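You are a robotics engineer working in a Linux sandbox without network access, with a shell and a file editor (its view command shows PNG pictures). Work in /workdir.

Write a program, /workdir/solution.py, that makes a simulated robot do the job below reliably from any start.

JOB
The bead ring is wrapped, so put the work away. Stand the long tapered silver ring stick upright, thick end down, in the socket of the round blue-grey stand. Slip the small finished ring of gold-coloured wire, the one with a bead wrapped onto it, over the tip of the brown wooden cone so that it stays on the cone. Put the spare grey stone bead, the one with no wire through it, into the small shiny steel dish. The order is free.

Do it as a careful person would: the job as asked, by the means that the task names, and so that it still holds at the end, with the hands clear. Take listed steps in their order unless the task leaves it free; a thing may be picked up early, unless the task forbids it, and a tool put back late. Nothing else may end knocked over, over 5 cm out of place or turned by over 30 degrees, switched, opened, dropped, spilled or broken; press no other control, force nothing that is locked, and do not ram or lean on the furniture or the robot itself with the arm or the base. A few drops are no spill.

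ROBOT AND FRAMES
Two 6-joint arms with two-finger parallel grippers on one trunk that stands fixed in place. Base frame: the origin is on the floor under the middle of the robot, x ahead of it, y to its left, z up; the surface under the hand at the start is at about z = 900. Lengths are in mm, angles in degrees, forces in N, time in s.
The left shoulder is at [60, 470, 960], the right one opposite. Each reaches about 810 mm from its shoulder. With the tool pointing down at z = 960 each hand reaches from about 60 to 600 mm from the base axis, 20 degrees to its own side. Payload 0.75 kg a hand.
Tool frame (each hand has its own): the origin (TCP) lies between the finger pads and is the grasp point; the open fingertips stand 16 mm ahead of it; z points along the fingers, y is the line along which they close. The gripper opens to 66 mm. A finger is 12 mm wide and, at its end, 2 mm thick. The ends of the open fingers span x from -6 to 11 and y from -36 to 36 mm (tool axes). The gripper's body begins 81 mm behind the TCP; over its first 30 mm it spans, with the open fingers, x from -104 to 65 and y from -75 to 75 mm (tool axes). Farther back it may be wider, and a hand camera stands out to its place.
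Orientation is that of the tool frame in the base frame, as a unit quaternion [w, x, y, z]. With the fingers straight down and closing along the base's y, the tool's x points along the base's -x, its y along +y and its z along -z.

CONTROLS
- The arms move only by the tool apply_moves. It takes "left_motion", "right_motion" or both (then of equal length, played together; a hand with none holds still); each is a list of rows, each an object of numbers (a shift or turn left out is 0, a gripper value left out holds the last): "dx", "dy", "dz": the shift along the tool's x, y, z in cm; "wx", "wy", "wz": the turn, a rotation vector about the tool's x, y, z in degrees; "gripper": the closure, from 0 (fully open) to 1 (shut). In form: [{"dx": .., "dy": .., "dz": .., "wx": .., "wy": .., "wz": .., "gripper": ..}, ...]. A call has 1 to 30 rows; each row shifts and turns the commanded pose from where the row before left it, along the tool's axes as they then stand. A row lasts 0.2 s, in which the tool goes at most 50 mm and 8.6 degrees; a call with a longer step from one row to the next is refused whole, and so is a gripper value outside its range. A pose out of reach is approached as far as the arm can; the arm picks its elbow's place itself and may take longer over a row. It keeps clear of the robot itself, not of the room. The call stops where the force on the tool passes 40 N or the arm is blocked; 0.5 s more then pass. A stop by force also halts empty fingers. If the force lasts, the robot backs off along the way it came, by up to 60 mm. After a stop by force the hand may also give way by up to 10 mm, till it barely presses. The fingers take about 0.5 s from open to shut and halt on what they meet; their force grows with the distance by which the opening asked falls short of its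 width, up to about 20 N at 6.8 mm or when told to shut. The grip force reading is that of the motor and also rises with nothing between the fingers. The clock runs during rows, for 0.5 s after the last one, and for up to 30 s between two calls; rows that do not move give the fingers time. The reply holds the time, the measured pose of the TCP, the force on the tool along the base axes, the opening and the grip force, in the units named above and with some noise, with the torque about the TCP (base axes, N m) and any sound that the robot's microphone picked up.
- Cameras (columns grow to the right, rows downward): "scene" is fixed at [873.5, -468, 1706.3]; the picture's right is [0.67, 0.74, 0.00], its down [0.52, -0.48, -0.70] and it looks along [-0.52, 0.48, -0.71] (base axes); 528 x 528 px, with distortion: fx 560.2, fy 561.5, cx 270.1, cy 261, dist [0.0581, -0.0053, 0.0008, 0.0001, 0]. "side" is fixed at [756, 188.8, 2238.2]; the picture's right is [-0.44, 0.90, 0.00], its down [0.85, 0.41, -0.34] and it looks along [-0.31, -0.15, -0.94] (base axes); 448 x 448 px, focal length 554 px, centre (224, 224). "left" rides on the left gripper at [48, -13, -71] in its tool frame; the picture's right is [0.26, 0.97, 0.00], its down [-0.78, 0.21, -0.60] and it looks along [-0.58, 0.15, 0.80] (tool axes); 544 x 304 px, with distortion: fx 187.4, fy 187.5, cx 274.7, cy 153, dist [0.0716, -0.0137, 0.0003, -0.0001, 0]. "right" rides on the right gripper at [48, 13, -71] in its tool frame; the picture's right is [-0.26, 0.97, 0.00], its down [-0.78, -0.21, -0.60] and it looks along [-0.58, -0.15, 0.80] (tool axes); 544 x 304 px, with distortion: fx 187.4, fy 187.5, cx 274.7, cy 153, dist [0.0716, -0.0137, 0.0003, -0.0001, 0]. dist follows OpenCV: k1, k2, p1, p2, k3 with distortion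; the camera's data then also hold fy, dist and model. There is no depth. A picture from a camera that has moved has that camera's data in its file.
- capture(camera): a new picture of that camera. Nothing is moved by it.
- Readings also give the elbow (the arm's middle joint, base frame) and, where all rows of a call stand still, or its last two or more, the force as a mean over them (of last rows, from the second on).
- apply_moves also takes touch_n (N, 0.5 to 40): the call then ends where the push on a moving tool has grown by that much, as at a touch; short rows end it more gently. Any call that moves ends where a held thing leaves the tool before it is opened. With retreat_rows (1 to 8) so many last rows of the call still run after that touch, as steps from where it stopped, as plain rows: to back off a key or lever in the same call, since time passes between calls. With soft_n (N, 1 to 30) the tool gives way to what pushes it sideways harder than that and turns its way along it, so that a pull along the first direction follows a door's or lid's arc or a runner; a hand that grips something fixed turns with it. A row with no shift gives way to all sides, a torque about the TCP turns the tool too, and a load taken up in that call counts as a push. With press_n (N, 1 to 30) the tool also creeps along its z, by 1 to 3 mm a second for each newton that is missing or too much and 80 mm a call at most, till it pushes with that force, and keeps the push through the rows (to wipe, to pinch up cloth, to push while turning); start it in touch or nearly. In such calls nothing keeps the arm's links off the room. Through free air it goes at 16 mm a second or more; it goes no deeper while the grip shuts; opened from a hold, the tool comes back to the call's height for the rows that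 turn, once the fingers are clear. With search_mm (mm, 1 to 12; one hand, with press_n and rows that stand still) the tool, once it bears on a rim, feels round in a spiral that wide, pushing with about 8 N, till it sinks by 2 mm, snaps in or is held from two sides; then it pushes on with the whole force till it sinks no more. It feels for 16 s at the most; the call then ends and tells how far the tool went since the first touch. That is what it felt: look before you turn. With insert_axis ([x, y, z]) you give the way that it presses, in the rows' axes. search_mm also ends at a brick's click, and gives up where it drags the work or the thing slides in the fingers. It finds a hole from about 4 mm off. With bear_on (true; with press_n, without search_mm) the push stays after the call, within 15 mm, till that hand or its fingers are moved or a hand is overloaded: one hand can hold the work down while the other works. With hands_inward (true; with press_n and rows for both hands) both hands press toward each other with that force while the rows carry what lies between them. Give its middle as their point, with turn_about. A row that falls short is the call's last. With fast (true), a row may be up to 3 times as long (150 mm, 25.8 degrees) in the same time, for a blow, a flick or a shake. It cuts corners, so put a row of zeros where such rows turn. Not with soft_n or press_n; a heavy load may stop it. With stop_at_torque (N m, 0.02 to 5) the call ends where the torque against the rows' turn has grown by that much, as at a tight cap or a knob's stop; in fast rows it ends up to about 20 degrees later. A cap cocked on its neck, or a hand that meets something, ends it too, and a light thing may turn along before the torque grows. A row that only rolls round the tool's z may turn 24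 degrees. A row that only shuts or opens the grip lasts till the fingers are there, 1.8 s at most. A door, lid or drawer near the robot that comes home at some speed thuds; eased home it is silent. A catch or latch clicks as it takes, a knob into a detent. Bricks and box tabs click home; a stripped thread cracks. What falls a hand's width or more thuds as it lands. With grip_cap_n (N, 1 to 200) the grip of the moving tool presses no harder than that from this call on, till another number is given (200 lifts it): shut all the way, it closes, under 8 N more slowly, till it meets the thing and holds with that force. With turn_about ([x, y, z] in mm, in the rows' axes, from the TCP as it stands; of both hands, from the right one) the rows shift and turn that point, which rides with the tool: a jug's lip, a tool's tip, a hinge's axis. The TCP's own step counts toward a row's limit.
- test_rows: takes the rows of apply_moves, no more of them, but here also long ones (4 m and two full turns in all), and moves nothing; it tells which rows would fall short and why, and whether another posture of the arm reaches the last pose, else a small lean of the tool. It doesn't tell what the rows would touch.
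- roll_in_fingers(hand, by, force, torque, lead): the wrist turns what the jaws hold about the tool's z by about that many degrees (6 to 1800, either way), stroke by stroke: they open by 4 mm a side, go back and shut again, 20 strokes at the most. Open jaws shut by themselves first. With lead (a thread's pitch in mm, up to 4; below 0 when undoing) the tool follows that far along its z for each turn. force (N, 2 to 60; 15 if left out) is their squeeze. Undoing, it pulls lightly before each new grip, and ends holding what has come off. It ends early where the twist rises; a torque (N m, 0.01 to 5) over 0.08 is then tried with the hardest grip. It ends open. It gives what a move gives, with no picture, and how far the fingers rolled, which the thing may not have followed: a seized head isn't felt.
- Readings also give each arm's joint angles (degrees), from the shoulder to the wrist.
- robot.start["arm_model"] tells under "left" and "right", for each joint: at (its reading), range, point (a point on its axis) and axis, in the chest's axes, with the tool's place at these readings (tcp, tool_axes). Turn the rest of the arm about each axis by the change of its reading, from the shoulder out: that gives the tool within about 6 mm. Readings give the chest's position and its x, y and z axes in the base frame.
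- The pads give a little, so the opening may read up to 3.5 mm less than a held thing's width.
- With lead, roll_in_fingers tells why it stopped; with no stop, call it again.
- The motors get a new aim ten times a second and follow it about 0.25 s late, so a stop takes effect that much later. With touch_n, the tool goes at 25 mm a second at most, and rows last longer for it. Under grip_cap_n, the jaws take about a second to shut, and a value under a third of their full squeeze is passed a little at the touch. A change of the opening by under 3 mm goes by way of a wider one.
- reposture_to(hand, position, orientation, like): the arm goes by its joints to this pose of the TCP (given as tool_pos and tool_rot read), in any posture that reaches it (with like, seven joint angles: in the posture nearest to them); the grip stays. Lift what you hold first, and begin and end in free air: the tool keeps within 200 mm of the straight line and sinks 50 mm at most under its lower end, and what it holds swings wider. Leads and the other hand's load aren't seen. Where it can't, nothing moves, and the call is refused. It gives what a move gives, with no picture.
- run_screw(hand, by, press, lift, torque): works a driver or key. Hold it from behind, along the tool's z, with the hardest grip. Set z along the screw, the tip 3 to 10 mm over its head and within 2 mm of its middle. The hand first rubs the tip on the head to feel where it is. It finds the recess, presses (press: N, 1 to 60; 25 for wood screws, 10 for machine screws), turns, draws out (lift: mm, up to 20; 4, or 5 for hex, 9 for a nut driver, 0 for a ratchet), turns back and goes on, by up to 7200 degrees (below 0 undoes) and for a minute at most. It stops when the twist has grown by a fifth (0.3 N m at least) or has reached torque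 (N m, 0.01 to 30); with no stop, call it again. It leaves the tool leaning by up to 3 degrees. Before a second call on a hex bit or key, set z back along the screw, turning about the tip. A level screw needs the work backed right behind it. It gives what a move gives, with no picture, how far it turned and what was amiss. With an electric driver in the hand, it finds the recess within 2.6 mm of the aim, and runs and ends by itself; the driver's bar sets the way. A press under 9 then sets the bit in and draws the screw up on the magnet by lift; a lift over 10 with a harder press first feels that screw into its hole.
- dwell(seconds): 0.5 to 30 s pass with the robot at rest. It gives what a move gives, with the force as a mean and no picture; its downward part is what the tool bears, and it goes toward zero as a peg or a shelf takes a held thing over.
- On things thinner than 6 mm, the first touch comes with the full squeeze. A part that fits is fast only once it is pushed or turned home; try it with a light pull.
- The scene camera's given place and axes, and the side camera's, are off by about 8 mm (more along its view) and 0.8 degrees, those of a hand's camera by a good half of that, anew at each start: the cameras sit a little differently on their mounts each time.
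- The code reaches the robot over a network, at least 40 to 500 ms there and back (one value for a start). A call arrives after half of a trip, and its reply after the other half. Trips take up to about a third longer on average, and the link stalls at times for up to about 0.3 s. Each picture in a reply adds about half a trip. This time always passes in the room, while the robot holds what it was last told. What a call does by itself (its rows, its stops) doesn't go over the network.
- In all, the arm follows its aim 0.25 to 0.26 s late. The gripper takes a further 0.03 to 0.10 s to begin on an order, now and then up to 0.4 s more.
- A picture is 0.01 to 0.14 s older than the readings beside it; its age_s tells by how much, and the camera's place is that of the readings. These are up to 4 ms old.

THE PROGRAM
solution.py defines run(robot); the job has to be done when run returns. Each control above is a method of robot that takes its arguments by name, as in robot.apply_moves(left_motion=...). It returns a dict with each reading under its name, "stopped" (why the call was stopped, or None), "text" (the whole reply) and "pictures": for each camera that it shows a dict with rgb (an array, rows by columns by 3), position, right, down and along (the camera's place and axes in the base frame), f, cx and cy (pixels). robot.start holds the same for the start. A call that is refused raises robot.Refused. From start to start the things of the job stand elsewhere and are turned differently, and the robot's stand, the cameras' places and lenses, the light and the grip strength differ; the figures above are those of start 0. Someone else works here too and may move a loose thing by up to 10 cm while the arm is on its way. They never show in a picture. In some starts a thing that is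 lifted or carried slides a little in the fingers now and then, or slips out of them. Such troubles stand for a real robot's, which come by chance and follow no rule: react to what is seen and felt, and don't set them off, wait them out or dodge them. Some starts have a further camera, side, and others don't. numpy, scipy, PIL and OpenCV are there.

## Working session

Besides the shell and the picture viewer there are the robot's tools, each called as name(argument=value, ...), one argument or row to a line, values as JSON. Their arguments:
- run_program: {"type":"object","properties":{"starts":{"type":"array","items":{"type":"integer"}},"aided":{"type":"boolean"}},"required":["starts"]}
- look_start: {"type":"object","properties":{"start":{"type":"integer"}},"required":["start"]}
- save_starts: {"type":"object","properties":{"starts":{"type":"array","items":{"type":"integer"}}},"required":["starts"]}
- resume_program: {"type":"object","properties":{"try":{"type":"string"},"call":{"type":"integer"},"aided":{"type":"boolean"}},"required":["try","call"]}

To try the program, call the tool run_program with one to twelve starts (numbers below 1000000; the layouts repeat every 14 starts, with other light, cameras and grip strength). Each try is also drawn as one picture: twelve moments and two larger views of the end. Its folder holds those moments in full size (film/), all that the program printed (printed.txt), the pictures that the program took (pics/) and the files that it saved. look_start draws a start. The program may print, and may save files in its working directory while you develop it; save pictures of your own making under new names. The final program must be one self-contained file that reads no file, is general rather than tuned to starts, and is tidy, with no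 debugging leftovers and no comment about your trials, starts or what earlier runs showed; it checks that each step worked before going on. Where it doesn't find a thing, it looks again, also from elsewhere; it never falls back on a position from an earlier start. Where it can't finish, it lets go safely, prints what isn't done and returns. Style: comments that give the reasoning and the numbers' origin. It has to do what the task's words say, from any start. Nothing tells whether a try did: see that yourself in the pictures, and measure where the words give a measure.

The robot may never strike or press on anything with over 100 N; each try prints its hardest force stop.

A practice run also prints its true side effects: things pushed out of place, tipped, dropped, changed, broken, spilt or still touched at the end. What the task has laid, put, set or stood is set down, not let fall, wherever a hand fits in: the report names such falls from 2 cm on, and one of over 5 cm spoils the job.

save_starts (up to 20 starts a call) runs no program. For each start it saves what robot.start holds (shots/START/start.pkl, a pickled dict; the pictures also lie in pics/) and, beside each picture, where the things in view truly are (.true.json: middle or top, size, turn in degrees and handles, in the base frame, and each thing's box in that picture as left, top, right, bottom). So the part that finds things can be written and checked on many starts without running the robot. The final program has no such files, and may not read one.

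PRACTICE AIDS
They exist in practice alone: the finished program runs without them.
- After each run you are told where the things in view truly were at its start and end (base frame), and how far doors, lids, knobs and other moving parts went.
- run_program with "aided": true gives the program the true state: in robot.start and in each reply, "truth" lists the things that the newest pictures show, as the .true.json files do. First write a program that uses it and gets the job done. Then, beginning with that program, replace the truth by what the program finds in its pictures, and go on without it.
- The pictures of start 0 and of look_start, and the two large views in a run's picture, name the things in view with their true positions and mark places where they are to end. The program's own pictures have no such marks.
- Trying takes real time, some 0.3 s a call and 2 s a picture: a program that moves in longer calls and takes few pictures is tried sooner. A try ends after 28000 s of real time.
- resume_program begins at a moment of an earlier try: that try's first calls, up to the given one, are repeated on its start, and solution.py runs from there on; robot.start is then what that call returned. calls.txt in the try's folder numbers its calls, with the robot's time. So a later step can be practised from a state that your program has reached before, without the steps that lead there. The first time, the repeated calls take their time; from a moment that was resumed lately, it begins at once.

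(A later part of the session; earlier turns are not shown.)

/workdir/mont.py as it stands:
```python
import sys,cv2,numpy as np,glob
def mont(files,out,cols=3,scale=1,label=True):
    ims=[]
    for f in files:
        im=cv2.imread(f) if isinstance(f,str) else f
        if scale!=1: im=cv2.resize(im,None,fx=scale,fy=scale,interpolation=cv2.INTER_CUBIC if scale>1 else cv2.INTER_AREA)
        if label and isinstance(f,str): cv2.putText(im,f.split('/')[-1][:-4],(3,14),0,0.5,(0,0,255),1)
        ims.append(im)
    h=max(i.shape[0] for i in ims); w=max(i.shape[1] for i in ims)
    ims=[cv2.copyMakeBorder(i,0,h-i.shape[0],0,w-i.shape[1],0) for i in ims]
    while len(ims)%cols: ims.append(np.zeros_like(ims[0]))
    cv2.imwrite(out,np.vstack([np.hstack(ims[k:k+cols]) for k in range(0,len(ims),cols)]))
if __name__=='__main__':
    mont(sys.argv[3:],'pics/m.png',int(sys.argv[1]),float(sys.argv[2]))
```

run_program(
  starts=[1,0,10],
  aided=true,
)

```text
start 1: the program ran to its end; ended at 447 s after 180 calls; force stops 0; side effects: ring stick is still touched; picture: runs/009_start1/film.png
truly, at the start (base frame, mm): stone bead middle [285.0, -406.0, 903.0], turned -43.0 degrees; weighing dish middle [469.0, -376.0, 915.0], turned -32.0 degrees; wrapped bead ring middle [369.0, 69.0, 904.0], turned -59.0 degrees; ring cone middle [436.0, 23.0, 939.0], turned -106.0 degrees; ring stick middle [645.0, -211.0, 910.0], turned -90.0 degrees; ring stick stand socket top [360.0, -70.0, 912.0], turned -90.0 degrees; ring stick stand middle [360.0, -70.0, 930.0], turned -90.0 degrees; rawhide mallet middle [563.0, 541.0, 919.0], turned 86.0 degrees; steel bench block middle [630.0, 350.0, 909.0], turned -82.0 degrees
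truly, at the end (base frame, mm): weighing dish middle [469.0, -376.0, 915.0], turned -32.0 degrees; wrapped bead ring middle [433.0, 24.0, 942.0], turned 145.0 degrees; ring cone middle [436.0, 23.0, 939.0], turned -106.0 degrees; ring stick middle [359.0, -69.0, 1115.0], turned -47.0 degrees; ring stick stand socket top [360.0, -70.0, 912.0], turned -90.0 degrees; ring stick stand middle [360.0, -70.0, 930.0], turned -90.0 degrees; wire tail middle [411.0, 9.0, 938.0], turned 144.0 degrees
truly, parts that move: chain-nose pliers handle turns from 34 (shut) to 0 (open) degrees: 34 at the start, 34 to 34 on the way, 34 at the end; measuring drawer slides from 0 (shut) to 340 (open) mm: 0 at the start, 0 to 0 on the way, 0 at the end; wire nippers handle turns from 20 (shut) to 0 (open) degrees: 20 at the start, 20 to 20 on the way, 20 at the end
 -2. ] res=[ 0.   0.2  0.  -0.1  0.2  0.1] sag=[ 0.2 -0.8 -0.1  0.3 -0.7  0.2] f=[ 1.  4. -6.] gap=22.1
174 r t=432 line<put_stick         to=[ 356.  -81. 1080.] err=[-1.   0.7  0.9] res=[-0.  -0.1 -0.  -0.4 -0.1  0.2] sag=[ 0.2 -0.7 -0.1  0.6 -0.6  0.1] f=[ 1.  0. -3.] gap=22.1
175 r t=434 line<settle            to=[ 356.  -81. 1080.] err=[ 0.7 -0.3 -1.1] res=[ 0.1  0.  -0.   0.3  0.2 -0.5] sag=[ 0.2 -0.8 -0.1  0.4 -0.8  0.4] f=[-0. -0. -7.] gap=22.1
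176 r t=436 line<settle            to=[ 356.  -81. 1080.] err=[-0.6  0.6  1. ] res=[-0.   0.  -0.  -0.4 -0.4  0.8] sag=[ 0.2 -0.8 -0.1  0.7 -0.5 -0.1] f=[-1.  2. -5.] gap=22.1
177 r t=438 line<settle            to=[ 356.  -81. 1080.] err=[ 0.5  0.1 -0.5] res=[-0.   0.  -0.1 -0.   0.1 -0.2] sag=[ 0.2 -0.8 -0.   0.7 -0.6  0. ] f=[ 0.  2. -2.] gap=22.1
178 r t=441 line<settle            to=[ 356.  -81. 1080.] err=[ 0.3 -1.1 -1.4] res=[-0.   0.1  0.1  0.3 -0.  -0.2] sag=[ 0.2 -0.8 -0.1  0.5 -0.6  0.1] f=[-3. -4. -5.] gap=22.1
   offset before look [ 0.11 -1.36  5.5 ]
179 l t=447 travel<put_stick       to=[ 277.   -6. 1040.] err=[-2.6  1.1  0.1] res=[ 0.1 -0.3  0.2  0.7  0.2 -0.2] sag=[-0.2 -1.  -0.   0.6 -0.4 -0.2] f=[ 1.  1. -0.] gap=65.5
  LOOK 180 l ('stand', 'stick') ok 0.9s stand:0.83 [m0 d0.6 n94 r0.26] cone:0.83 [m0 d0.5 n82 r0.38] raised_stick:0.80 [m7 d2.1 n117 r0.42]
   offset [ 1.49 -1.3   8.07] axis [-0.11  0.13 57.3 ] held [113.48  -0.21   5.32 179.79  -4.69 180.69]
TROUBLE the stick does not go into the socket
left mount [-0.05  3.04  2.06 -0.04 -0.07  0.26] [0.33 0.24 0.42 0.13 0.18 0.11]
left offsets [-0.76 -0.11  0.16  1.8  -1.42 -1.47] [0.16 0.21 0.29 0.16 0.17 0.26]
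left play [ 0.06  0.03 -0.06 -0.14  0.09 -0.04] [0.08 0.11 0.15 0.22 0.17 0.26]
right mount [-0.62 -3.73  1.84  0.53  0.2  -0.2 ] [0.45 0.39 0.43 0.24 0.25 0.11]
right offsets [-0.76 -1.03  1.22  2.23 -2.41  1.99] [0.14 0.24 0.33 0.23 0.28 0.33]
right play [-0.04 -0.35 -0.01 -0.04  0.42 -0.32] [0.1  0.13 0.12 0.33 0.25 0.37]
cone [442.36  23.17 900.07   0.     0.     0.  ] [1.35 1.16 0.23 0.   0.   0.  ]
stand [366.41 -70.25 899.86  -0.    -0.     0.  ] [1.51 1.08 0.23 0.   0.   0.  ]
stick [113.48  -0.21   5.32 179.79  -4.69 180.69] [1.23 0.45 0.97 0.   0.25 0.2 ]
dish [ 471.03 -373.61  900.      0.     -0.      0.  ] [1.83 1.62 0.29 0.   0.   0.  ]
bead [ 472.97 -370.78  903.      0.      0.     15.88] [30.  30.   0.3  0.   0.  20. ]
ring [427.37  29.17 905.5    0.   -10.   148.31] [30.  30.   0.3  0.   0.  20. ]
CPU 49.401938277

start 0: the program ran to its end; ended at 171 s after 64 calls; force stops 1, the hardest at 40 N; side effects: none; picture: runs/009_start0/film.png
truly, at the start (base frame, mm): stone bead middle [255.0, -116.0, 903.0], turned -6.0 degrees; weighing dish middle [457.0, -153.0, 915.0], turned 130.0 degrees; wrapped bead ring middle [317.0, 301.0, 904.0], turned 0.0 degrees; ring cone middle [420.0, 323.0, 939.0], turned -112.0 degrees; ring stick middle [645.0, 39.0, 910.0], turned -90.0 degrees; ring stick stand socket top [360.0, 180.0, 912.0], turned -90.0 degrees; ring stick stand middle [360.0, 180.0, 930.0], turned -90.0 degrees
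truly, at the end (base frame, mm): stone bead middle [451.0, -157.0, 907.0], turned 26.0 degrees; weighing dish middle [457.0, -153.0, 915.0], turned 130.0 degrees; wrapped bead ring middle [418.0, 324.0, 942.0], turned 147.0 degrees; ring cone middle [421.0, 323.0, 939.0], turned -112.0 degrees; ring stick middle [645.0, 39.0, 910.0], turned -90.0 degrees; ring stick stand socket top [360.0, 180.0, 912.0], turned -90.0 degrees; ring stick stand middle [360.0, 180.0, 930.0], turned -90.0 degrees; brass wire middle [875.0, -80.0, 901.0]; threaded bead middle [897.0, 6.0, 903.0], turned -8.0 degrees
truly, parts that move: chain-nose pliers handle turns from 34 (shut) to 0 (open) degrees: 34 at the start, 34 to 34 on the way, 34 at the end; wire nippers handle turns from 20 (shut) to 0 (open) degrees: 20 at the start, 20 to 20 on the way, 20 at the end
5] f=[-3.  1. -5.] gap=35.8
 56 l GRIP (66,) gap=66.0 gf=0.2 tip=[421.5 320.1 988. ]
  LOOK 57 l ('cone',) ok 0.5s stand:0.72 [m0 d0.6 n41 r0.17] cone:0.78 [m0 d0.5 n58 r0.22]
 58 l t=158 travel<inspect         to=[ 406.  326. 1030.] err=[ 1.1 -0.5 -0.7] res=[ 0.   0.3 -0.3  0.   0.1  0.2] sag=[ 0.3 -0.8  0.3 -0.5 -0.4  0.4] f=[-2.  1. -4.] gap=66.0
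  LOOK 59 l ('cone',) ok 0.4s stand:0.84 [m0 d0.4 n53 r0.22] cone:0.80 [m0 d0.1 n61 r0.22]
 60 l t=163 travel<inspect         to=[ 509.   78. 1031.] err=[0.8 0.2 2.1] res=[-0.   0.2 -0.6 -0.2  0.4 -0.1] sag=[ 0.3 -0.9  0.6 -0.4 -0.7  0.5] f=[-20.  18. -14.] gap=66.0
  LOOK 61 l ('stick',) ok 0.4s dish:0.61 [m1 d3.4 n36 r0.52] lying_stick:0.81 [m0 d2.1 n78 r0.76]
 62 l t=168 travel<approach        to=[530.  34. 956.] err=[ 0.1 -3.1  3.1] res=[ 0.3  0.3 -1.  -0.1  0.   0.1] sag=[ 0.1 -1.1  1.2 -0.3 -0.7  0.4] f=[  9. -10.   4.] gap=51.7
  LOOK 63 l ('stick',) ok 0.2s lying_stick:0.78 [m7 d4.6 n71 r0.63]
   !! stopped stopped in row 5 (left hand): the force on the tool passed its limit at 40 N (the readings are from after the stop); the commanded pose is now the measured one
 64 l t=171 line<grasp             to=[530.  34. 936.] err=[ -2.   -1.4 -11.3] res=[ 0.2  0.7  0.5  0.2 -0.4  0.6] sag=[ 0.1 -1.1  1.2 -0.3 -0.7  0.4] f=[  9. -12.   2.] gap=51.7
TROUBLE the left arm stopped: stopped in row 5 (left hand): the force on the tool passed its limit at 40 N (the readings are from after the stop); the commanded pose is now the measured one
left mount [-0.52  2.87 -1.31 -0.06  0.2   0.06] [0.38 0.38 0.51 0.17 0.2  0.11]
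left offsets [-0.24  0.13  0.02  1.74  0.07 -1.49] [0.22 0.27 0.36 0.22 0.25 0.42]
left play [ 0.06  0.01 -0.05  0.21 -0.15  0.5 ] [0.11 0.18 0.19 0.32 0.32 0.39]
right mount [ 2.21 -1.43  4.23 -0.28 -0.1   0.3 ] [0.57 0.52 0.46 0.32 0.32 0.12]
right offsets [ 1.   -0.06  0.11 -2.55  0.72 -1.41] [0.26 0.3  0.46 0.38 0.49 0.6 ]
right play [ 0.  0. -0.  0. -0. -0.] [0.12 0.2  0.2  0.35 0.35 0.45]
stand [357.9  177.34 900.06   0.     0.     0.  ] [1.64 1.44 0.27 0.   0.   0.  ]
cone [418.8  319.89 899.89  -0.     0.     0.  ] [1.55 1.58 0.27 0.   0.   0.  ]
stick [496.97  33.58 912.57   0.     1.4   -0.1 ] [2.28 1.8  0.3  0.   0.   0.4 ]
dish [ 452.64 -155.59  899.93   -0.     -0.      0.  ] [2.16 1.96 0.3  0.   0.   0.  ]
bead [ 454.9  -156.35  903.      0.      0.     32.95] [30.  30.   0.3  0.   0.  20. ]
ring [407.78 325.5  905.5    0.   -10.   159.41] [30.  30.   0.3  0.   0.  20. ]
CPU 24.896630673

start 10: the program ran to its end; ended at 58 s after 21 calls; force stops 0; side effects: stone bead is still touched; picture: runs/009_start10/film.png
truly, at the start (base frame, mm): stone bead middle [360.0, -69.0, 903.0], turned -169.0 degrees; weighing dish middle [460.0, -332.0, 915.0], turned -102.0 degrees; wrapped bead ring middle [245.0, 267.0, 904.0], turned 84.0 degrees; ring cone middle [465.0, 120.0, 939.0], turned -98.0 degrees; ring stick middle [645.0, -61.0, 910.0], turned -90.0 degrees; ring stick stand socket top [360.0, 80.0, 912.0], turned -90.0 degrees; ring stick stand middle [360.0, 80.0, 930.0], turned -90.0 degrees
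truly, at the end (base frame, mm): stone bead middle [363.0, -70.0, 922.0], turned -130.0 degrees; weighing dish middle [460.0, -332.0, 915.0], turned -102.0 degrees; wrapped bead ring middle [245.0, 267.0, 904.0], turned 84.0 degrees; ring cone middle [465.0, 120.0, 939.0], turned -98.0 degrees; ring stick middle [645.0, -61.0, 910.0], turned -90.0 degrees; ring stick stand socket top [360.0, 80.0, 912.0], turned -90.0 degrees; ring stick stand middle [360.0, 80.0, 930.0], turned -90.0 degrees; steel bench block middle [630.0, 500.0, 909.0], turned -82.0 degrees; rawhide mallet middle [563.0, 691.0, 919.0], turned 86.0 degrees
truly, parts that move: measuring drawer slides from 0 (shut) to 340 (open) mm: 0 at the start, 0 to 0 on the way, 0 at the end; wire nippers handle turns from 20 (shut) to 0 (open) degrees: 20 at the start, 20 to 20 on the way, 20 at the end
27] lying_stick*:0.46 lying_stick*:0.42 lying_stick*:0.58 [m0 d1.9 n46 r0.76]
 11 r t=39 travel<inspect         to=[ 443. -326. 1030.] err=[-1.1  0.5 -1.6] res=[-0.2  0.1  0.1  0.5  0.1 -0.4] sag=[ 0.3 -0.8  0.1 -0.6 -0.2  0.5] f=[6. 2. 2.] gap=65.7
  LOOK 12 r ('dish',) ok 0.4s dish*:0.92 [m0 d0.3 n72 r0.27]
 13 r t=44 travel<inspect         to=[ 347.  -81. 1030.] err=[-0.2 -0.3  6.9] res=[ 0.2 -0.6 -0.4 -0.5  0.3  0.5] sag=[ 0.2 -0.5  0.3 -0.3 -0.4  0.2] f=[2. 1. 4.] gap=65.7
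  LOOK 14 r ('bead',) ok 0.8s stand:0.57 [m0 d1.0 n57 r0.26] cone:0.92 [m1 d1.0 n85 r0.26] bead*:0.72 [m0 d2.2 n40 r0.59]
 15 r t=48 travel<approach        to=[366. -72. 951.] err=[-0.8  0.6  1.4] res=[ 0.2 -0.2  0.2 -0.1 -0.3  0.1] sag=[ 0.1 -0.3  0.2 -0.2 -0.2  0.1] f=[1. 2. 1.] gap=32.2
  LOOK 16 r ('bead',) ok 1.0s stand:0.06 cone:0.48 [m0 d1.8 n30 r0.33] bead:0.56 [m2 d1.8 n38 r0.63]
 17 r t=51 line<grasp             to=[365. -73. 931.] err=[-0.3  0.5  0.5] res=[ 0.1 -0.1  0.  -0.2 -0.1 -0. ] sag=[-0.  -0.3  0.2 -0.1 -0.2  0.1] f=[5. 6. 3.] gap=32.2
 18 r t=54 line<grasp             to=[365. -72. 913.] err=[0.5 0.2 4.4] res=[-0.1 -0.4 -0.2  0.1  0.1 -0.1] sag=[-0.  -0.3  0.2 -0.1 -0.2  0.1] f=[ 8. 10.  8.] gap=31.9
 19 r t=56 grasp<take_bead        to=[366. -72. 917.] err=[-0.1 -0.5 -0.2] res=[0.  0.  0.1 0.  0.  0. ] sag=[-0.  -0.3  0.2 -0.1 -0.2  0.1] f=[4. 5. 2.] gap=31.9
  LOOK 20 r ('bead',) ok 1.1s stand:0.00 cone:0.47 [m1 d1.4 n24 r0.44] bead:0.61 [m13 d2.7 n35 r0.90]
 21 r GRIP (0, 200) gap=1.7 gf=21.2 tip=[366.7 -75.7 899.1]
TROUBLE the bead is not in the fingers (opening 1.7 mm)
left mount [-0.76 -0.82 -5.85 -0.02 -0.19 -0.54] [0.65 0.61 0.58 0.34 0.33 0.14]
left offsets [-0.93  0.06 -0.    3.26 -1.44 -0.42] [0.27 0.33 0.49 0.43 0.53 0.7 ]
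left play [-0.  0.  0.  0. -0. -0.] [0.12 0.2  0.2  0.35 0.35 0.45]
right mount [-2.12 -1.84  3.58 -0.27 -0.18  0.31] [0.58 0.52 0.45 0.33 0.32 0.12]
right offsets [-0.03  0.06  0.31 -1.34 -1.05 -1.24] [0.27 0.31 0.47 0.39 0.47 0.72]
right play [-0.08  0.    0.09 -0.28 -0.09  0.03] [0.1  0.15 0.17 0.27 0.31 0.32]
stand [364.48  76.87 900.     0.    -0.     0.  ] [1.95 1.76 0.28 0.   0.   0.  ]
cone [469.52 116.35 899.92  -0.    -0.     0.  ] [2.18 1.85 0.28 0.   0.   0.  ]
stick [649.66 -64.54 912.5    0.     1.4  177.74] [2.81 2.4  0.3  0.   0.   0.58]
dish [ 462.21 -336.07  899.99   -0.      0.      0.  ] [3.04 2.56 0.3  0.   0.   0.  ]
bead [   2.64    0.     12.47  179.69   -0.76 -148.96] [2.  1.  1.5 3.  8.  8. ]
CPU 15.584537
```

```bash
cd /workdir; sed -n '/GRIP (66/,$p' runs/009_start1/printed.txt | sed -n '/lying_stick/,$p' | head -120 | cut -c1-215
```

```text
  LOOK 60 r ('stick',) ok 0.3s lying_stick:0.77 [m0 d0.7 n63 r0.72]
 61 r t=154 travel<approach        to=[ 541. -206.  956.] err=[-0.3  0.4 -1.1] res=[ 0.1  0.2 -0.1 -0.1  0.2  0.1] sag=[ 0.  -0.9  0.7 -0.  -0.6  0.1] f=[15.  7.  4.] gap=51.3
  LOOK 62 r ('stick',) ok 0.2s lying_stick:0.73 [m5 d2.3 n74 r0.80]
 63 r t=157 line<grasp             to=[ 540. -207.  935.] err=[ 0.7 -0.8 -5.6] res=[-0.1  0.6  0.  -0.  -0.2 -0.3] sag=[ 0.1 -1.2  0.7  0.  -0.5  0.2] f=[-1.  0. -2.] gap=51.3
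 64 r t=159 line<settle            to=[ 539. -207.  936.] err=[-0.7 -0.4 -3.2] res=[ 0.1  0.3  0.1 -0.2  0.1  0.3] sag=[ 0.1 -1.4  0.6  0.1 -0.5  0. ] f=[ 4.  1. -1.] gap=51.3
 65 r t=161 line<grasp             to=[ 539. -207.  921.] err=[ 0.3  0.8 -0.8] res=[ 0.1 -0.   0.3 -0.  -0.4 -0.3] sag=[ 0.1 -1.4  0.6  0.1 -0.5  0. ] f=[17.  9.  2.] gap=51.3
 66 r t=163 grasp<draw_near        to=[ 539. -206.  920.] err=[ 0.2 -0.1  0.3] res=[ 0.  -0.1  0.1  0.1 -0.1  0. ] sag=[ 0.1 -1.4  0.6  0.1 -0.5  0. ] f=[17. 10.  3.] gap=51.3
  LOOK 67 r ('stick',) ok 0.2s lying_stick:0.65 [m4 d1.8 n53 r0.67]
 68 r GRIP (0, 200) gap=24.3 gf=31.9 tip=[ 534.8 -206.   902.9]
 69 r t=168 line<draw_near         to=[ 538. -206.  927.] err=[-1.1 -0.2 -2.5] res=[ 0.   0.1  0.2  0.2 -0.   0.1] sag=[ 0.  -1.5  0.5  0.  -0.5 -0. ] f=[ 1.  1. -2.] gap=24.3
 70 r t=170 line<draw_near         to=[ 459. -208.  928.] err=[ 0.3 -0.4 -2.3] res=[ 0.   0.3  0.  -0.2 -0.1  0.3] sag=[ 0.  -1.6  0.5  0.2 -0.4 -0.2] f=[12.  8. -2.] gap=24.3
 71 r t=173 line<draw_near         to=[ 458. -207.  919.] err=[ 1.  -0.5  2. ] res=[-0.1 -0.3  0.  -0.1 -0.  -0.1] sag=[ 0.  -1.6  0.5  0.2 -0.4 -0.2] f=[11.  8. -0.] gap=24.3
 72 r GRIP (52.3,) gap=52.7 gf=0.1 tip=[ 455.9 -207.9  904.8]
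 73 r t=177 line<draw_near         to=[ 459. -208.  956.] err=[0.8 0.9 3. ] res=[ 0.1 -0.2 -0.1  0.  -0.2 -0.2] sag=[-0.  -1.5  0.6  0.1 -0.3 -0.1] f=[15.  9.  3.] gap=52.7
  LOOK 74 r ('stick',) ok 1.7s dish:0.64 [m2 d2.8 n31 r0.37] lying_stick:0.43 lying_stick*:0.74 lying_stick*:0.74 lying_stick*:0.42 lying_stick*:0.42 [m0 d0.5 n74 r0.74]
 75 r t=182 travel<approach        to=[ 531. -206.  953.] err=[-0.5 -0.7  6.2] res=[-0.  -0.5 -0.3 -0.1  0.5 -0.4] sag=[-0.  -1.1  0.7  0.2 -0.6  0.1] f=[ 0. -1.  2.] gap=49.7
  LOOK 76 r ('stick',) ok 0.2s lying_stick:0.46 [m2 d1.4 n42 r0.59]
 77 r t=184 line<grasp             to=[ 531. -204.  934.] err=[-0.4  0.3  3.7] res=[ 0.  -0.4  0.   0.   0.1 -0.1] sag=[-0.  -0.9  0.7  0.2 -0.7  0.2] f=[-12.  -7.  -1.] gap=49.7
 78 r t=187 line<grasp             to=[ 531. -204.  920.] err=[1.  1.2 1.1] res=[ 0.  -0.1 -0.  -0.1 -0.3  0.5] sag=[-0.  -0.9  0.7  0.2 -0.7  0.2] f=[10.  5.  1.] gap=49.7
 79 r t=189 grasp<take_stick       to=[ 532. -204.  921.] err=[-0.3  0.4  0. ] res=[0.1 0.  0.1 0.  0.  0. ] sag=[-0.  -0.9  0.7  0.2 -0.7  0.2] f=[10.  6.  3.] gap=49.7
  LOOK 80 r ('stick',) MISS 1.6s lying_stick:0.45 lying_stick*:0.44 lying_stick*:0.48
 81 r GRIP (0, 200) gap=22.1 gf=31.5 tip=[ 529.3 -202.9  903.3]
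 82 r t=195 line<lift              to=[ 532. -203.  970.] err=[ 1.2 -0.5 -4. ] res=[-0.1  0.6 -0.3  0.1 -0.   0. ] sag=[ 0.  -1.3  0.9  0.1 -0.7  0.2] f=[-6. -4. -4.] gap=22.1
  LOOK 83 r ('stick',) ok 0.3s raised_stick:0.53 [m1 d1.6 n96 r0.82]
 85 r t=206 travel<put_stick       to=[ 350.  -83. 1103.] err=[-1.3 -3.7 -5. ] res=[-0.2 -0.2  1.   0.1 -0.4 -0.3] sag=[ 0.1 -1.1  0.3  0.1 -0.5  0.4] f=[ 6.  4. -2.] gap=22.1
 86 l t=211 travel<put_stick       to=[ 354.   39. 1040.] err=[ 0.7  2.  -0. ] res=[-0.  -0.2  0.3 -0.5 -0.2 -0.3] sag=[-0.1 -0.9 -0.   0.4 -0.1 -0. ] f=[-2. -1. -1.] gap=65.5
  LOOK 87 l ('stand', 'stick') ok 0.6s stand:0.93 [m0 d1.1 n96 r0.21] raised_stick:0.78 [m18 d7.1 n91 r0.64]
   offset [-6.43 -9.26 30.65] axis [-1.48  1.03 57.27] held [110.74  -0.42   5.56 179.79  -5.43 180.73]
 88 l t=218 travel<put_stick       to=[ 275.   -6. 1039.] err=[ 1.1  1.8 -2.5] res=[-0.1  0.1  0.2 -0.2  0.3  0.4] sag=[-0.1 -0.9 -0.2  0.6 -0.2 -0.3] f=[-1.  0.  1.] gap=65.5
  LOOK 89 l ('stand', 'stick') ok 0.6s stand:0.92 [m0 d1.6 n100 r0.21] cone:0.88 [m1 d1.1 n85 r0.38] raised_stick:0.78 [m17 d0.6 n97 r0.58]
   offset [-6.68 -8.64 31.73] axis [-1.75 -0.76 57.27] held [113.51  -0.14   5.45 179.79  -4.72 180.73]
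 90 r t=222 line<put_stick         to=[ 355.  -81. 1079.] err=[-2.  -1.5  1.4] res=[ 0.  -0.6  0.4 -0.2  0.1  0.1] sag=[ 0.1 -0.8  0.   0.2 -0.5  0.3] f=[-2. -3. -3.] gap=22.1
 91 r t=224 line<settle            to=[ 354.  -81. 1079.] err=[-0.9 -1.1 -0.1] res=[-0.2 -0.3  0.3 -0.6  0.1  0.1] sag=[ 0.2 -0.6 -0.1  0.6 -0.6  0.2] f=[-1. -3. -3.] gap=22.1
 92 r t=226 line<settle            to=[ 354.  -81. 1079.] err=[-1.2  0.3 -0.5] res=[ 0.1 -0.   0.1  0.1 -0.   0. ] sag=[ 0.1 -0.6 -0.2  0.6 -0.6  0.2] f=[-1.  1. -1.] gap=22.1
 93 r t=228 line<settle            to=[ 354.  -81. 1079.] err=[-0.1 -0.4 -0.5] res=[ 0.1 -0.   0.1  0.7 -0.  -0.6] sag=[ 0.  -0.6 -0.2  0.2 -0.6  0.5] f=[-2. -2. -2.] gap=22.1
 94 r t=230 line<settle            to=[ 354.  -81. 1079.] err=[-0.4  0.1 -0.3] res=[-0.1 -0.   0.1 -0.4  0.   0.3] sag=[ 0.  -0.6 -0.3  0.4 -0.6  0.3] f=[-2. -2. -3.] gap=22.1
   offset before look [-0.54  0.17  6.49]
 95 l t=236 travel<put_stick       to=[ 357.   39. 1038.] err=[ 1.5 -0.6 -1. ] res=[ 0.1  0.3 -0.3 -0.6 -0.   0. ] sag=[-0.1 -1.1  0.   0.9 -0.2 -0.3] f=[ 8. -7.  2.] gap=65.5
  LOOK 96 l ('stand', 'stick') ok 0.5s stand:0.83 [m0 d1.2 n88 r0.22] raised_stick:0.83 [m2 d1.0 n100 r0.59]
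   offset [-0.92  0.08  7.62] axis [-0.09 -0.04 57.3 ] held [113.47  -0.18   5.38 179.79  -4.73 180.71]
 97 r t=240 put_stick<run          to=[ 356.  -78. 1065.] err=[-0.4 -1.   6. ] res=[ 0.  -0.6 -0.1  0.  -0.3  0.1] sag=[ 0.  -0.6 -0.3  0.4 -0.6  0.3] f=[-4. -5. -2.] gap=22.1
   PECK offset before look [-0.49  0.83 -1.65]
  LOOK 98 l ('stand', 'stick') ok 0.5s stand:0.82 [m0 d0.1 n85 r0.28] raised_stick:0.83 [m1 d0.9 n100 r0.62]
   PECK offset [-0.63  0.21 -1.67] axis [ 0.54  0.61 57.29] held [113.44  -0.17   5.32 179.79  -4.75 180.72]
 99 r t=243 put_stick<run          to=[ 353.  -82. 1087.] err=[ 1.   1.  -4.3] res=[-0.1  0.5 -0.1 -0.1  0.1  0. ] sag=[ 0.  -0.6 -0.3  0.4 -0.6  0.3] f=[ 2.  2. -6.] gap=22.1
100 r t=245 line<put_stick         to=[ 355.  -81. 1079.] err=[ 0.5 -0.4 -0.9] res=[ 0.1  0.1 -0.   0.6  0.1 -0.4] sag=[ 0.  -0.6 -0.2  0.  -0.6  0.5] f=[ 3.  3. -4.] gap=22.1
101 r t=247 line<settle            to=[ 355.  -81. 1079.] err=[-0.7  0.8 -0.3] res=[ 0.1  0.1 -0.  -0.2  0.   0.2] sag=[-0.  -0.7 -0.2  0.2 -0.6  0.4] f=[-1.  2. -1.] gap=22.1
102 r t=249 line<settle            to=[ 355.  -81. 1079.] err=[-0.2  0.5  0. ] res=[-0.   0.1 -0.  -0.4 -0.1  0.3] sag=[-0.  -0.8 -0.2  0.4 -0.6  0.2] f=[-2.  1. -7.] gap=22.1
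103 r t=252 line<settle            to=[ 355.  -81. 1079.] err=[ 0.7 -0.3 -0.3] res=[ 0.2  0.  -0.   0.8 -0.1 -0.7] sag=[-0.1 -0.8 -0.2 -0.1 -0.6  0.6] f=[ 3.  1. -6.] gap=22.1
104 r t=254 line<settle            to=[ 355.  -81. 1079.] err=[0.  0.4 0. ] res=[-0.   0.  -0.1 -0.3  0.1  0.2] sag=[-0.1 -0.8 -0.1  0.1 -0.6  0.4] f=[-2.  0. -6.] gap=22.1
   offset before look [-0.12  0.61  6.88]
105 l t=260 travel<put_stick       to=[ 275.   -6. 1039.] err=[-0.1  3.1 -2.4] res=[-0.1 -0.3  0.7  0.4  0.   0. ] sag=[-0.  -1.  -0.4  0.7 -0.2 -0.3] f=[-1.  4. -1.] gap=65.5
  LOOK 106 l ('stand', 'stick') ok 1.0s stand:0.85 [m0 d0.6 n95 r0.25] cone:0.79 [m1 d1.1 n75 r0.27] raised_stick:0.83 [m6 d2.1 n126 r0.62]
   offset [1.16 1.45 9.15] axis [-0.23 -0.75 57.29] held [113.89  -0.12   5.46 179.79  -4.57 180.72]
107 r t=263 line<put_stick         to=[ 355.  -81. 1080.] err=[-0.5 -1.  -1.8] res=[-0.2 -0.   0.3 -0.3 -0.1  0. ] sag=[ 0.  -0.8 -0.3  0.3 -0.5  0.4] f=[-0.  1. -4.] gap=22.1
108 r t=265 line<settle            to=[ 355.  -81. 1080.] err=[ 0.1 -0.8 -0.4] res=[-0.2 -0.   0.1 -0.4 -0.1  0.3] sag=[ 0.1 -0.8 -0.4  0.5 -0.5  0.2] f=[ 0.  0. -5.] gap=22.1
109 r t=267 line<settle            to=[ 355.  -81. 1080.] err=[ 0.8 -0.1  1.4] res=[-0.2  0.  -0.1 -0.4  0.1  0.1] sag=[ 0.2 -0.8 -0.3  0.7 -0.5  0.1] f=[ 1.  1. -3.] gap=22.1
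110 r t=270 line<settle            to=[ 355.  -81. 1080.] err=[0.4 0.1 1.4] res=[ 0.   0.  -0.1  0.  -0.   0.1] sag=[ 0.2 -0.8 -0.2  0.7 -0.5  0. ] f=[ 4.  2. -4.] gap=22.1
111 r t=272 line<settle            to=[ 355.  -81. 1080.] err=[-0.2 -0.4  0.2] res=[ 0.  -0.1 -0.   0.   0.  -0.2] sag=[ 0.2 -0.8 -0.2  0.6 -0.5  0.2] f=[ 4.  4. -4.] gap=22.1
   offset before look [ 0.03 -0.42  7.07]
112 l t=278 travel<put_stick       to=[ 357.   39. 1039.] err=[ 1.5 -2.1  4. ] res=[ 0.1  0.1 -0.7 -0.2 -0.  -0.5] sag=[-0.1 -1.1  0.   0.8 -0.2 -0. ] f=[-0.  0. -1.] gap=65.5
  LOOK 113 l ('stand', 'stick') ok 0.5s stand:0.84 [m0 d0.8 n79 r0.29] raised_stick:0.84 [m1 d0.9 n98 r0.68]
   offset [-0.46 -0.93  6.73] axis [-0.36  0.24 57.3 ] held [113.92  -0.15   5.41 179.79  -4.58 180.71]
114 r t=281 line<put_stick         to=[ 355.  -81. 1080.] err=[-0.8 -0.3  0.2] res=[ 0.2 -0.1  0.1  0.3  0.   0.1] sag=[ 0.1 -0.7 -0.3  0.5 -0.5  0.1] f=[-3. -4. -6.] gap=22.1
115 r t=283 line<settle            to=[ 355.  -81. 1080.] err=[-0.8  0.1  0.2] res=[ 0.2 -0.   0.1  0.2 -0.  -0.5] sag=[ 0.  -0.7 -0.3  0.3 -0.5  0.4] f=[ 0. -0. -7.] gap=22.1
   offset before look [-0.19  0.03  7.12]
116 l t=289 travel<put_stick       to=[ 276.   -6. 1039.] err=[-0.7  2.4 -0.8] res=[-0.  -0.3  0.4  0.3  0.1 -0.1] sag=[-0.1 -0.9 -0.2  0.6 -0.3  0. ] f=[-2.  6. -2.] gap=65.5
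  LOOK 117 l ('stand', 'stick') ok 0.7s stand:0.86 [m0 d0.9 n92 r0.26] cone:0.83 [m1 d0.8 n81 r0.34] raised_stick:0.83 [m3 d1.4 n123 r0.55]
   offset [0.37 0.91 9.09] axis [-0.48 -0.29 57.3 ] held [114.02  -0.15   5.51 179.79  -4.5  180.7 ]
118 r t=292 put_stick<run          to=[ 357.  -77. 1065.] err=[-0.2 -0.9  7.5] res=[-0.1 -0.5 -0.1 -0.2 -0.6  0.2] sag=[ 0.  -0.7 -0.3  0.3 -0.5  0.4] f=[-5. -2. -1.] gap=22.1
   PECK offset before look [ 1.49  2.18 -0.94]
  LOOK 119 l ('stand', 'stick') ok 1.0s stand:0.83 [m0 d0.2 n89 r0.37] cone:0.88 [m0 d0.2 n85 r0.30] raised_stick:0.81 [m2 d0.8 n128 r0.51]
   PECK offset [ 1.83  1.44 -1.24] axis [ 0.06  0.46 57.3 ] held [114.    -0.14   5.49 179.79  -4.52 180.71]
120 r t=296 put_stick<run          to=[ 355.  -82. 1088.] err=[ 1.   0.3 -1.2] res=[-0.2  0.3 -0.1 -0.4 -0.4  0.4] sag=[ 0.  -0.7 -0.3  0.3 -0.5  0.4] f=[ 1.  4. -2.] gap=22.1
121 r t=298 line<put_stick         to=[ 356.  -81. 1080.] err=[ 0.5 -0.7  0.6] res=[-0.2 -0.2 -0.  -0.4  0.2  0.2] sag=[ 0.1 -0.6 -0.3  0.6 -0.7  0.3] f=[-2. -3. -5.] gap=22.1
122 r t=300 line<settle            to=[ 356.  -81. 1080.] err=[ 1.3 -0.5 -0.1] res=[-0.2  0.1 -0.  -0.  -0.2 -0.1] sag=[ 0.2 -0.6 -0.3  0.6 -0.5  0.3] f=[ 1. -0. -6.] gap=22.1
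123 r t=303 line<settle            to=[ 356.  -81. 1080.] err=[-0.2  0.5 -0.5] res=[-0.1  0.1 -0.  -0.3  0.1  0.4] sag=[ 0.3 -0.7 -0.3  0.8 -0.6  0.1] f=[ 0. -0. -4.] gap=22.1
124 r t=305 line<settle            to=[ 356.  -81. 1080.] err=[-1.   1.3 -0.4] res=[ 0.2  0.1 -0.   0.2  0.1 -0.1] sag=[ 0.1 -0.8 -0.2  0.7 -0.6  0.1] f=[-5. -3. -7.] gap=22.1
125 r t=307 line<settle            to=[ 356.  -81. 1080.] err=[0.1 0.3 1.5] res=[ 0.2  0.  -0.1  0.5 -0.4 -0.2] sag=[ 0.  -0.8 -0.1  0.4 -0.4  0.2] f=[ 3.  6. -3.] gap=22.1
   offset before look [0.24 1.15 8.46]
126 l t=313 travel<put_stick       to=[ 357.   39. 1039.] err=[ 2.4 -0.7  1.1] res=[ 0.   0.2 -0.4 -0.4 -0.2 -0. ] sag=[-0.1 -1.   0.   0.9 -0.1  0. ] f=[ 0. -0. -2.] gap=65.5
  LOOK 127 l ('stand', 'stick') ok 0.9s stand:0.83 [m0 d0.4 n84 r0.31] raised_stick:0.83 [m1 d0.5 n94 r0.97]
   offset [0.16 0.61 8.08] axis [-0.4  -0.19 57.3 ] held [114.05  -0.17   5.46 179.79  -4.51 180.69]
128 r t=317 put_stick<run          to=[ 358.  -78. 1065.] err=[ 0.4 -1.4  5.5] res=[-0.2 -0.6  0.  -0.2  0.   0.1] sag=[ 0.  -0.8 -0.1  0.4 -0.4  0.2] f=[-1. -1. -5.] gap=22.1
   PECK offset before look [ 1.59 -0.01 -2.47]
  LOOK 129 l ('stand', 'stick') ok 1.0s stand:0.81 [m0 d0.2 n80 r0.25] raised_stick:0.85 [m0 d0.4 n102 r0.92]
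   PECK offset [ 1.37  0.2  -2.63] axis [ 0.36  0.76 57.29] held [114.1   -0.17   5.46 179.79  -4.51 180.69]
130 r t=321 put_stick<run          to=[ 355.  -82. 1086.] err=[ 1.7 -0.1 -1.8] res=[-0.2  0.2 -0.1  0.   0.1  0.1] sag=[ 0.  -0.8 -0.1  0.4 -0.4  0.2] f=[ 3.  3. -3.] gap=22.1
131 r t=323 line<put_stick         to=[ 356.  -81. 1080.] err=[ 0.5 -0.8  0.5] res=[-0.2 -0.2  0.  -0.3  0.4  0.3] sag=[ 0.2 -0.7 -0.2  0.6 -0.6  0.1] f=[-2. -2. -2.] gap=22.1
132 r t=325 line<settle            to=[ 356.  -81. 1080.] err=[ 0.8 -0.5  1.1] res=[-0.1 -0.  -0.1  0.1 -0.2 -0. ] sag=[ 0.2 -0.7 -0.1  0.5 -0.5  0.1] f=[ 2. -0. -2.] gap=22.1
133 r t=327 line<settle            to=[ 356.  -81. 1080.] err=[-1.   0.8  0.6] res=[ 0.2 -0.  -0.1 -0.  -0.1 -0.1] sag=[ 0.1 -0.7 -0.1  0.5 -0.5  0.1] f=[-1.  2.  0.] gap=22.1
134 r t=329 line<settle            to=[ 356.  -81. 1080.] err=[ 0.9 -0.6 -1.1] res=[-0.1 -0.   0.   0.1  0.4  0.1] sag=[ 0.2 -0.6 -0.1  0.5 -0.7  0.1] f=[ 3.  3. -6.] gap=22.1
135 r t=331 line<settle            to=[ 356.  -81. 1080.] err=[-0.6  0.1  1.2] res=[-0.  -0.   0.  -0.4 -0.3  0.2] sag=[ 0.2 -0.6 -0.1  0.7 -0.5 -0. ] f=[3. 6. 1.] gap=22.1
   offset before look [-0.15  0.69  8.2 ]
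136 l t=337 travel<put_stick       to=[ 276.   -7. 1040.] err=[-0.9  2.8 -1.3] res=[-0.1 -0.3  0.5  0.7  0.2 -0.2] sag=[-0.  -0.8 -0.3  0.5 -0.3  0.2] f=[-2. 12. -5.] gap=65.5
  LOOK 137 l ('stand', 'stick') ok 1.1s stand:0.86 [m0 d0.7 n95 r0.26] cone:0.84 [m0 d0.6 n76 r0.24] raised_stick:0.83 [m2 d2.2 n118 r0.44]
   offset [ 0.59 -0.44  9.4 ] axis [-0.39 -0.39 57.3 ] held [113.98  -0.16   5.49 179.79  -4.51 180.7 ]
138 r t=341 put_stick<run          to=[ 358.  -79. 1065.] err=[-0.  -1.5  6.9] res=[-0.2 -0.6  0.  -0.4 -0.5  0.2] sag=[ 0.2 -0.6 -0.1  0.7 -0.5 -0. ] f=[-2. -2. -3.] gap=22.1
   PECK offset before look [ 2.17 -0.51 -1.5 ]
  LOOK 139 l ('stand', 'stick') ok 1.1s stand:0.83 [m1 d0.5 n91 r0.32] cone:0.85 [m1 d0.4 n82 r0.33] raised_stick:0.78 [m3 d0.8 n128 r0.50]
   PECK offset [ 2.61 -1.16 -1.65] axis [ 0.01  0.64 57.3 ] held [113.9   -0.16   5.46 179.79  -4.54 180.7 ]
140 r t=346 put_stick<run          to=[ 356.  -84. 1088.] err=[ 0.4  0.8 -3. ] res=[ 0.   0.4 -0.1  0.   0.1  0.1] sag=[ 0.2 -0.6 -0.1  0.7 -0.5 -0. ] f=[ 3.  3. -2.] gap=22.1
141 r t=348 line<put_stick         to=[ 356.  -81. 1080.] err=[-1.1  1.  -3.7] res=[ 0.3  0.2  0.1  0.3  0.3 -0.3] sag=[ 0.1 -0.8 -0.1  0.6 -0.7  0.2] f=[-0.  1. -3.] gap=22.1
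142 r t=350 line<settle            to=[ 356.  -81. 1080.] err=[ 1.2 -0.7 -1.1] res=[-0.   0.2  0.1  0.7 -0.3 -0.5] sag=[ 0.1 -0.9 -0.2  0.2 -0.5  0.4] f=[-1. -3. -6.] gap=22.1
143 r t=352 line<settle            to=[ 356.  -81. 1080.] err=[-0.1  0.4 -2.7] res=[-0.   0.2 -0.  -0.   0.3  0. ] sag=[ 0.1 -1.  -0.1  0.2 -0.7  0.4] f=[ 0. -1. -7.] gap=22.1
144 r t=354 line<settle            to=[ 356.  -81. 1080.] err=[ 0.   0.1 -0.4] res=[ 0.1  0.1 -0.   0.1 -0.2  0.1] sag=[ 0.1 -1.1 -0.1  0.1 -0.5  0.4] f=[ 2.  2. -7.] gap=22.1
   offset before look [-0.16  0.57  6.57]
145 l t=360 travel<put_stick       to=[ 358.   40. 1039.] err=[ 2.1 -1.6 -3. ] res=[ 0.1  0.5 -0.2 -0.3 -0.4  0.2] sag=[-0.1 -1.1 -0.1  0.6 -0.   0. ] f=[ 10. -11.   2.] gap=65.5
  LOOK 146 l ('stand', 'stick') ok 0.9s stand:0.86 [m0 d0.4 n86 r0.27] raised_stick:0.83 [m1 d0.6 n90 r0.92]
   offset [-0.79  0.86  7.1 ] axis [-0.   -0.14 57.3 ] held [113.93  -0.18   5.43 179.79  -4.54 180.69]
147 r t=363 line<put_stick         to=[ 356.  -81. 1080.] err=[-0.8  0.5  0.3] res=[ 0.1  0.   0.  -0.  -0.1  0.1] sag=[-0.  -1.1 -0.1  0.1 -0.5  0.3] f=[-0. -1. -8.] gap=22.1
148 r t=365 line<settle            to=[ 356.  -81. 1080.] err=[-0.  -0.1 -0.6] res=[-0.2  0.   0.  -0.5  0.2  0.1] sag=[ 0.1 -1.1 -0.1  0.5 -0.6  0.3] f=[ 2.  5. -3.] gap=22.1
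   offset before look [ 0.13 -0.51  6.28]
149 l t=371 travel<put_stick       to=[ 277.   -6. 1040.] err=[ 0.2  1.  -0.2] res=[ 0.  -0.1  0.1 -0.   0.2  0.4] sag=[-0.1 -1.  -0.2  0.6 -0.2 -0.2] f=[ 1. -4.  1.] gap=65.5
  LOOK 150 l ('stand', 'stick') ok 0.9s stand:0.83 [m0 d0.7 n88 r0.30] cone:0.90 [m0 d0.5 n83 r0.26] raised_stick:0.81 [m3 d1.5 n125 r0.59]
   offset [ 0.92 -0.98  8.11] axis [-0.3   0.17 57.3 ] held [113.77  -0.19   5.42 179.79  -4.58 180.69]
151 r t=375 line<put_stick         to=[ 356.  -81. 1080.] err=[ 0.3 -0.6  1.2] res=[-0.1 -0.2 -0.1 -0.1  0.3  0.4] sag=[ 0.1 -1.  -0.1  0.5 -0.8  0. ] f=[ 3.  1. -6.] gap=22.1
   offset before look [-0.44 -0.08  8.04]
152 l t=381 travel<put_stick       to=[ 358.   40. 1040.] err=[ 1.4 -1.9  0.6] res=[ 0.2  0.2 -0.3 -0.2 -0.4  0.1] sag=[-0.1 -1.2 -0.   0.8  0.1 -0.3] f=[ 6. -8.  1.] gap=65.5
  LOOK 153 l ('stand', 'stick') ok 0.7s stand:0.85 [m0 d0.3 n82 r0.25] raised_stick:0.82 [m1 d1.0 n97 r0.90]
```

```bash
cd /workdir; ls runs/009_start10/*.jpg runs/009_start1/*.jpg | tr '\n' ' '; python3 mont.py 2 0.9 runs/009_start10/o0{10,14,16,20}.jpg
```

```text
runs/009_start1/o003.jpg runs/009_start1/o005.jpg runs/009_start1/o008.jpg runs/009_start1/o010.jpg runs/009_start1/o012.jpg runs/009_start1/o014.jpg runs/009_start1/o016.jpg runs/009_start1/o020.jpg runs/009_start1/o024.jpg runs/009_start1/o029.jpg runs/009_start1/o031.jpg runs/009_start1/o034.jpg runs/009_start1/o037.jpg runs/009_start1/o041.jpg runs/009_start1/o044.jpg runs/009_start1/o047.jpg runs/009_start1/o049.jpg runs/009_start1/o051.jpg runs/009_start1/o055.jpg runs/009_start1/o057.jpg runs/009_start1/o060.jpg runs/009_start1/o062.jpg runs/009_start1/o067.jpg runs/009_start1/o074.jpg runs/009_start1/o076.jpg runs/009_start1/o080.jpg runs/009_start1/o083.jpg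 runs/009_start1/o087.jpg runs/009_start1/o089.jpg runs/009_start1/o096.jpg runs/009_start1/o098.jpg runs/009_start1/o106.jpg runs/009_start1/o113.jpg runs/009_start1/o117.jpg runs/009_start1/o119.jpg runs/009_start1/o127.jpg runs/009_start1/o129.jpg runs/009_start1/o137.jpg runs/009_start1/o139.jpg runs/009_start1/o146.jpg runs/009_start1/o150.jpg runs/009_start1/o153.jpg runs/009_start1/o160.jpg runs/009_start1/o162.jpg runs/009_start1/o170.jpg runs/009_start1/o172.jpg runs/009_start1/o180.jpg runs/009_start10/o003.jpg runs/009_start10/o005.jpg runs/009_start10/o008.jpg runs/009_start10/o010.jpg runs/009_start10/o012.jpg runs/009_start10/o014.jpg runs/009_start10/o016.jpg runs/009_start10/o020.jpg 
```

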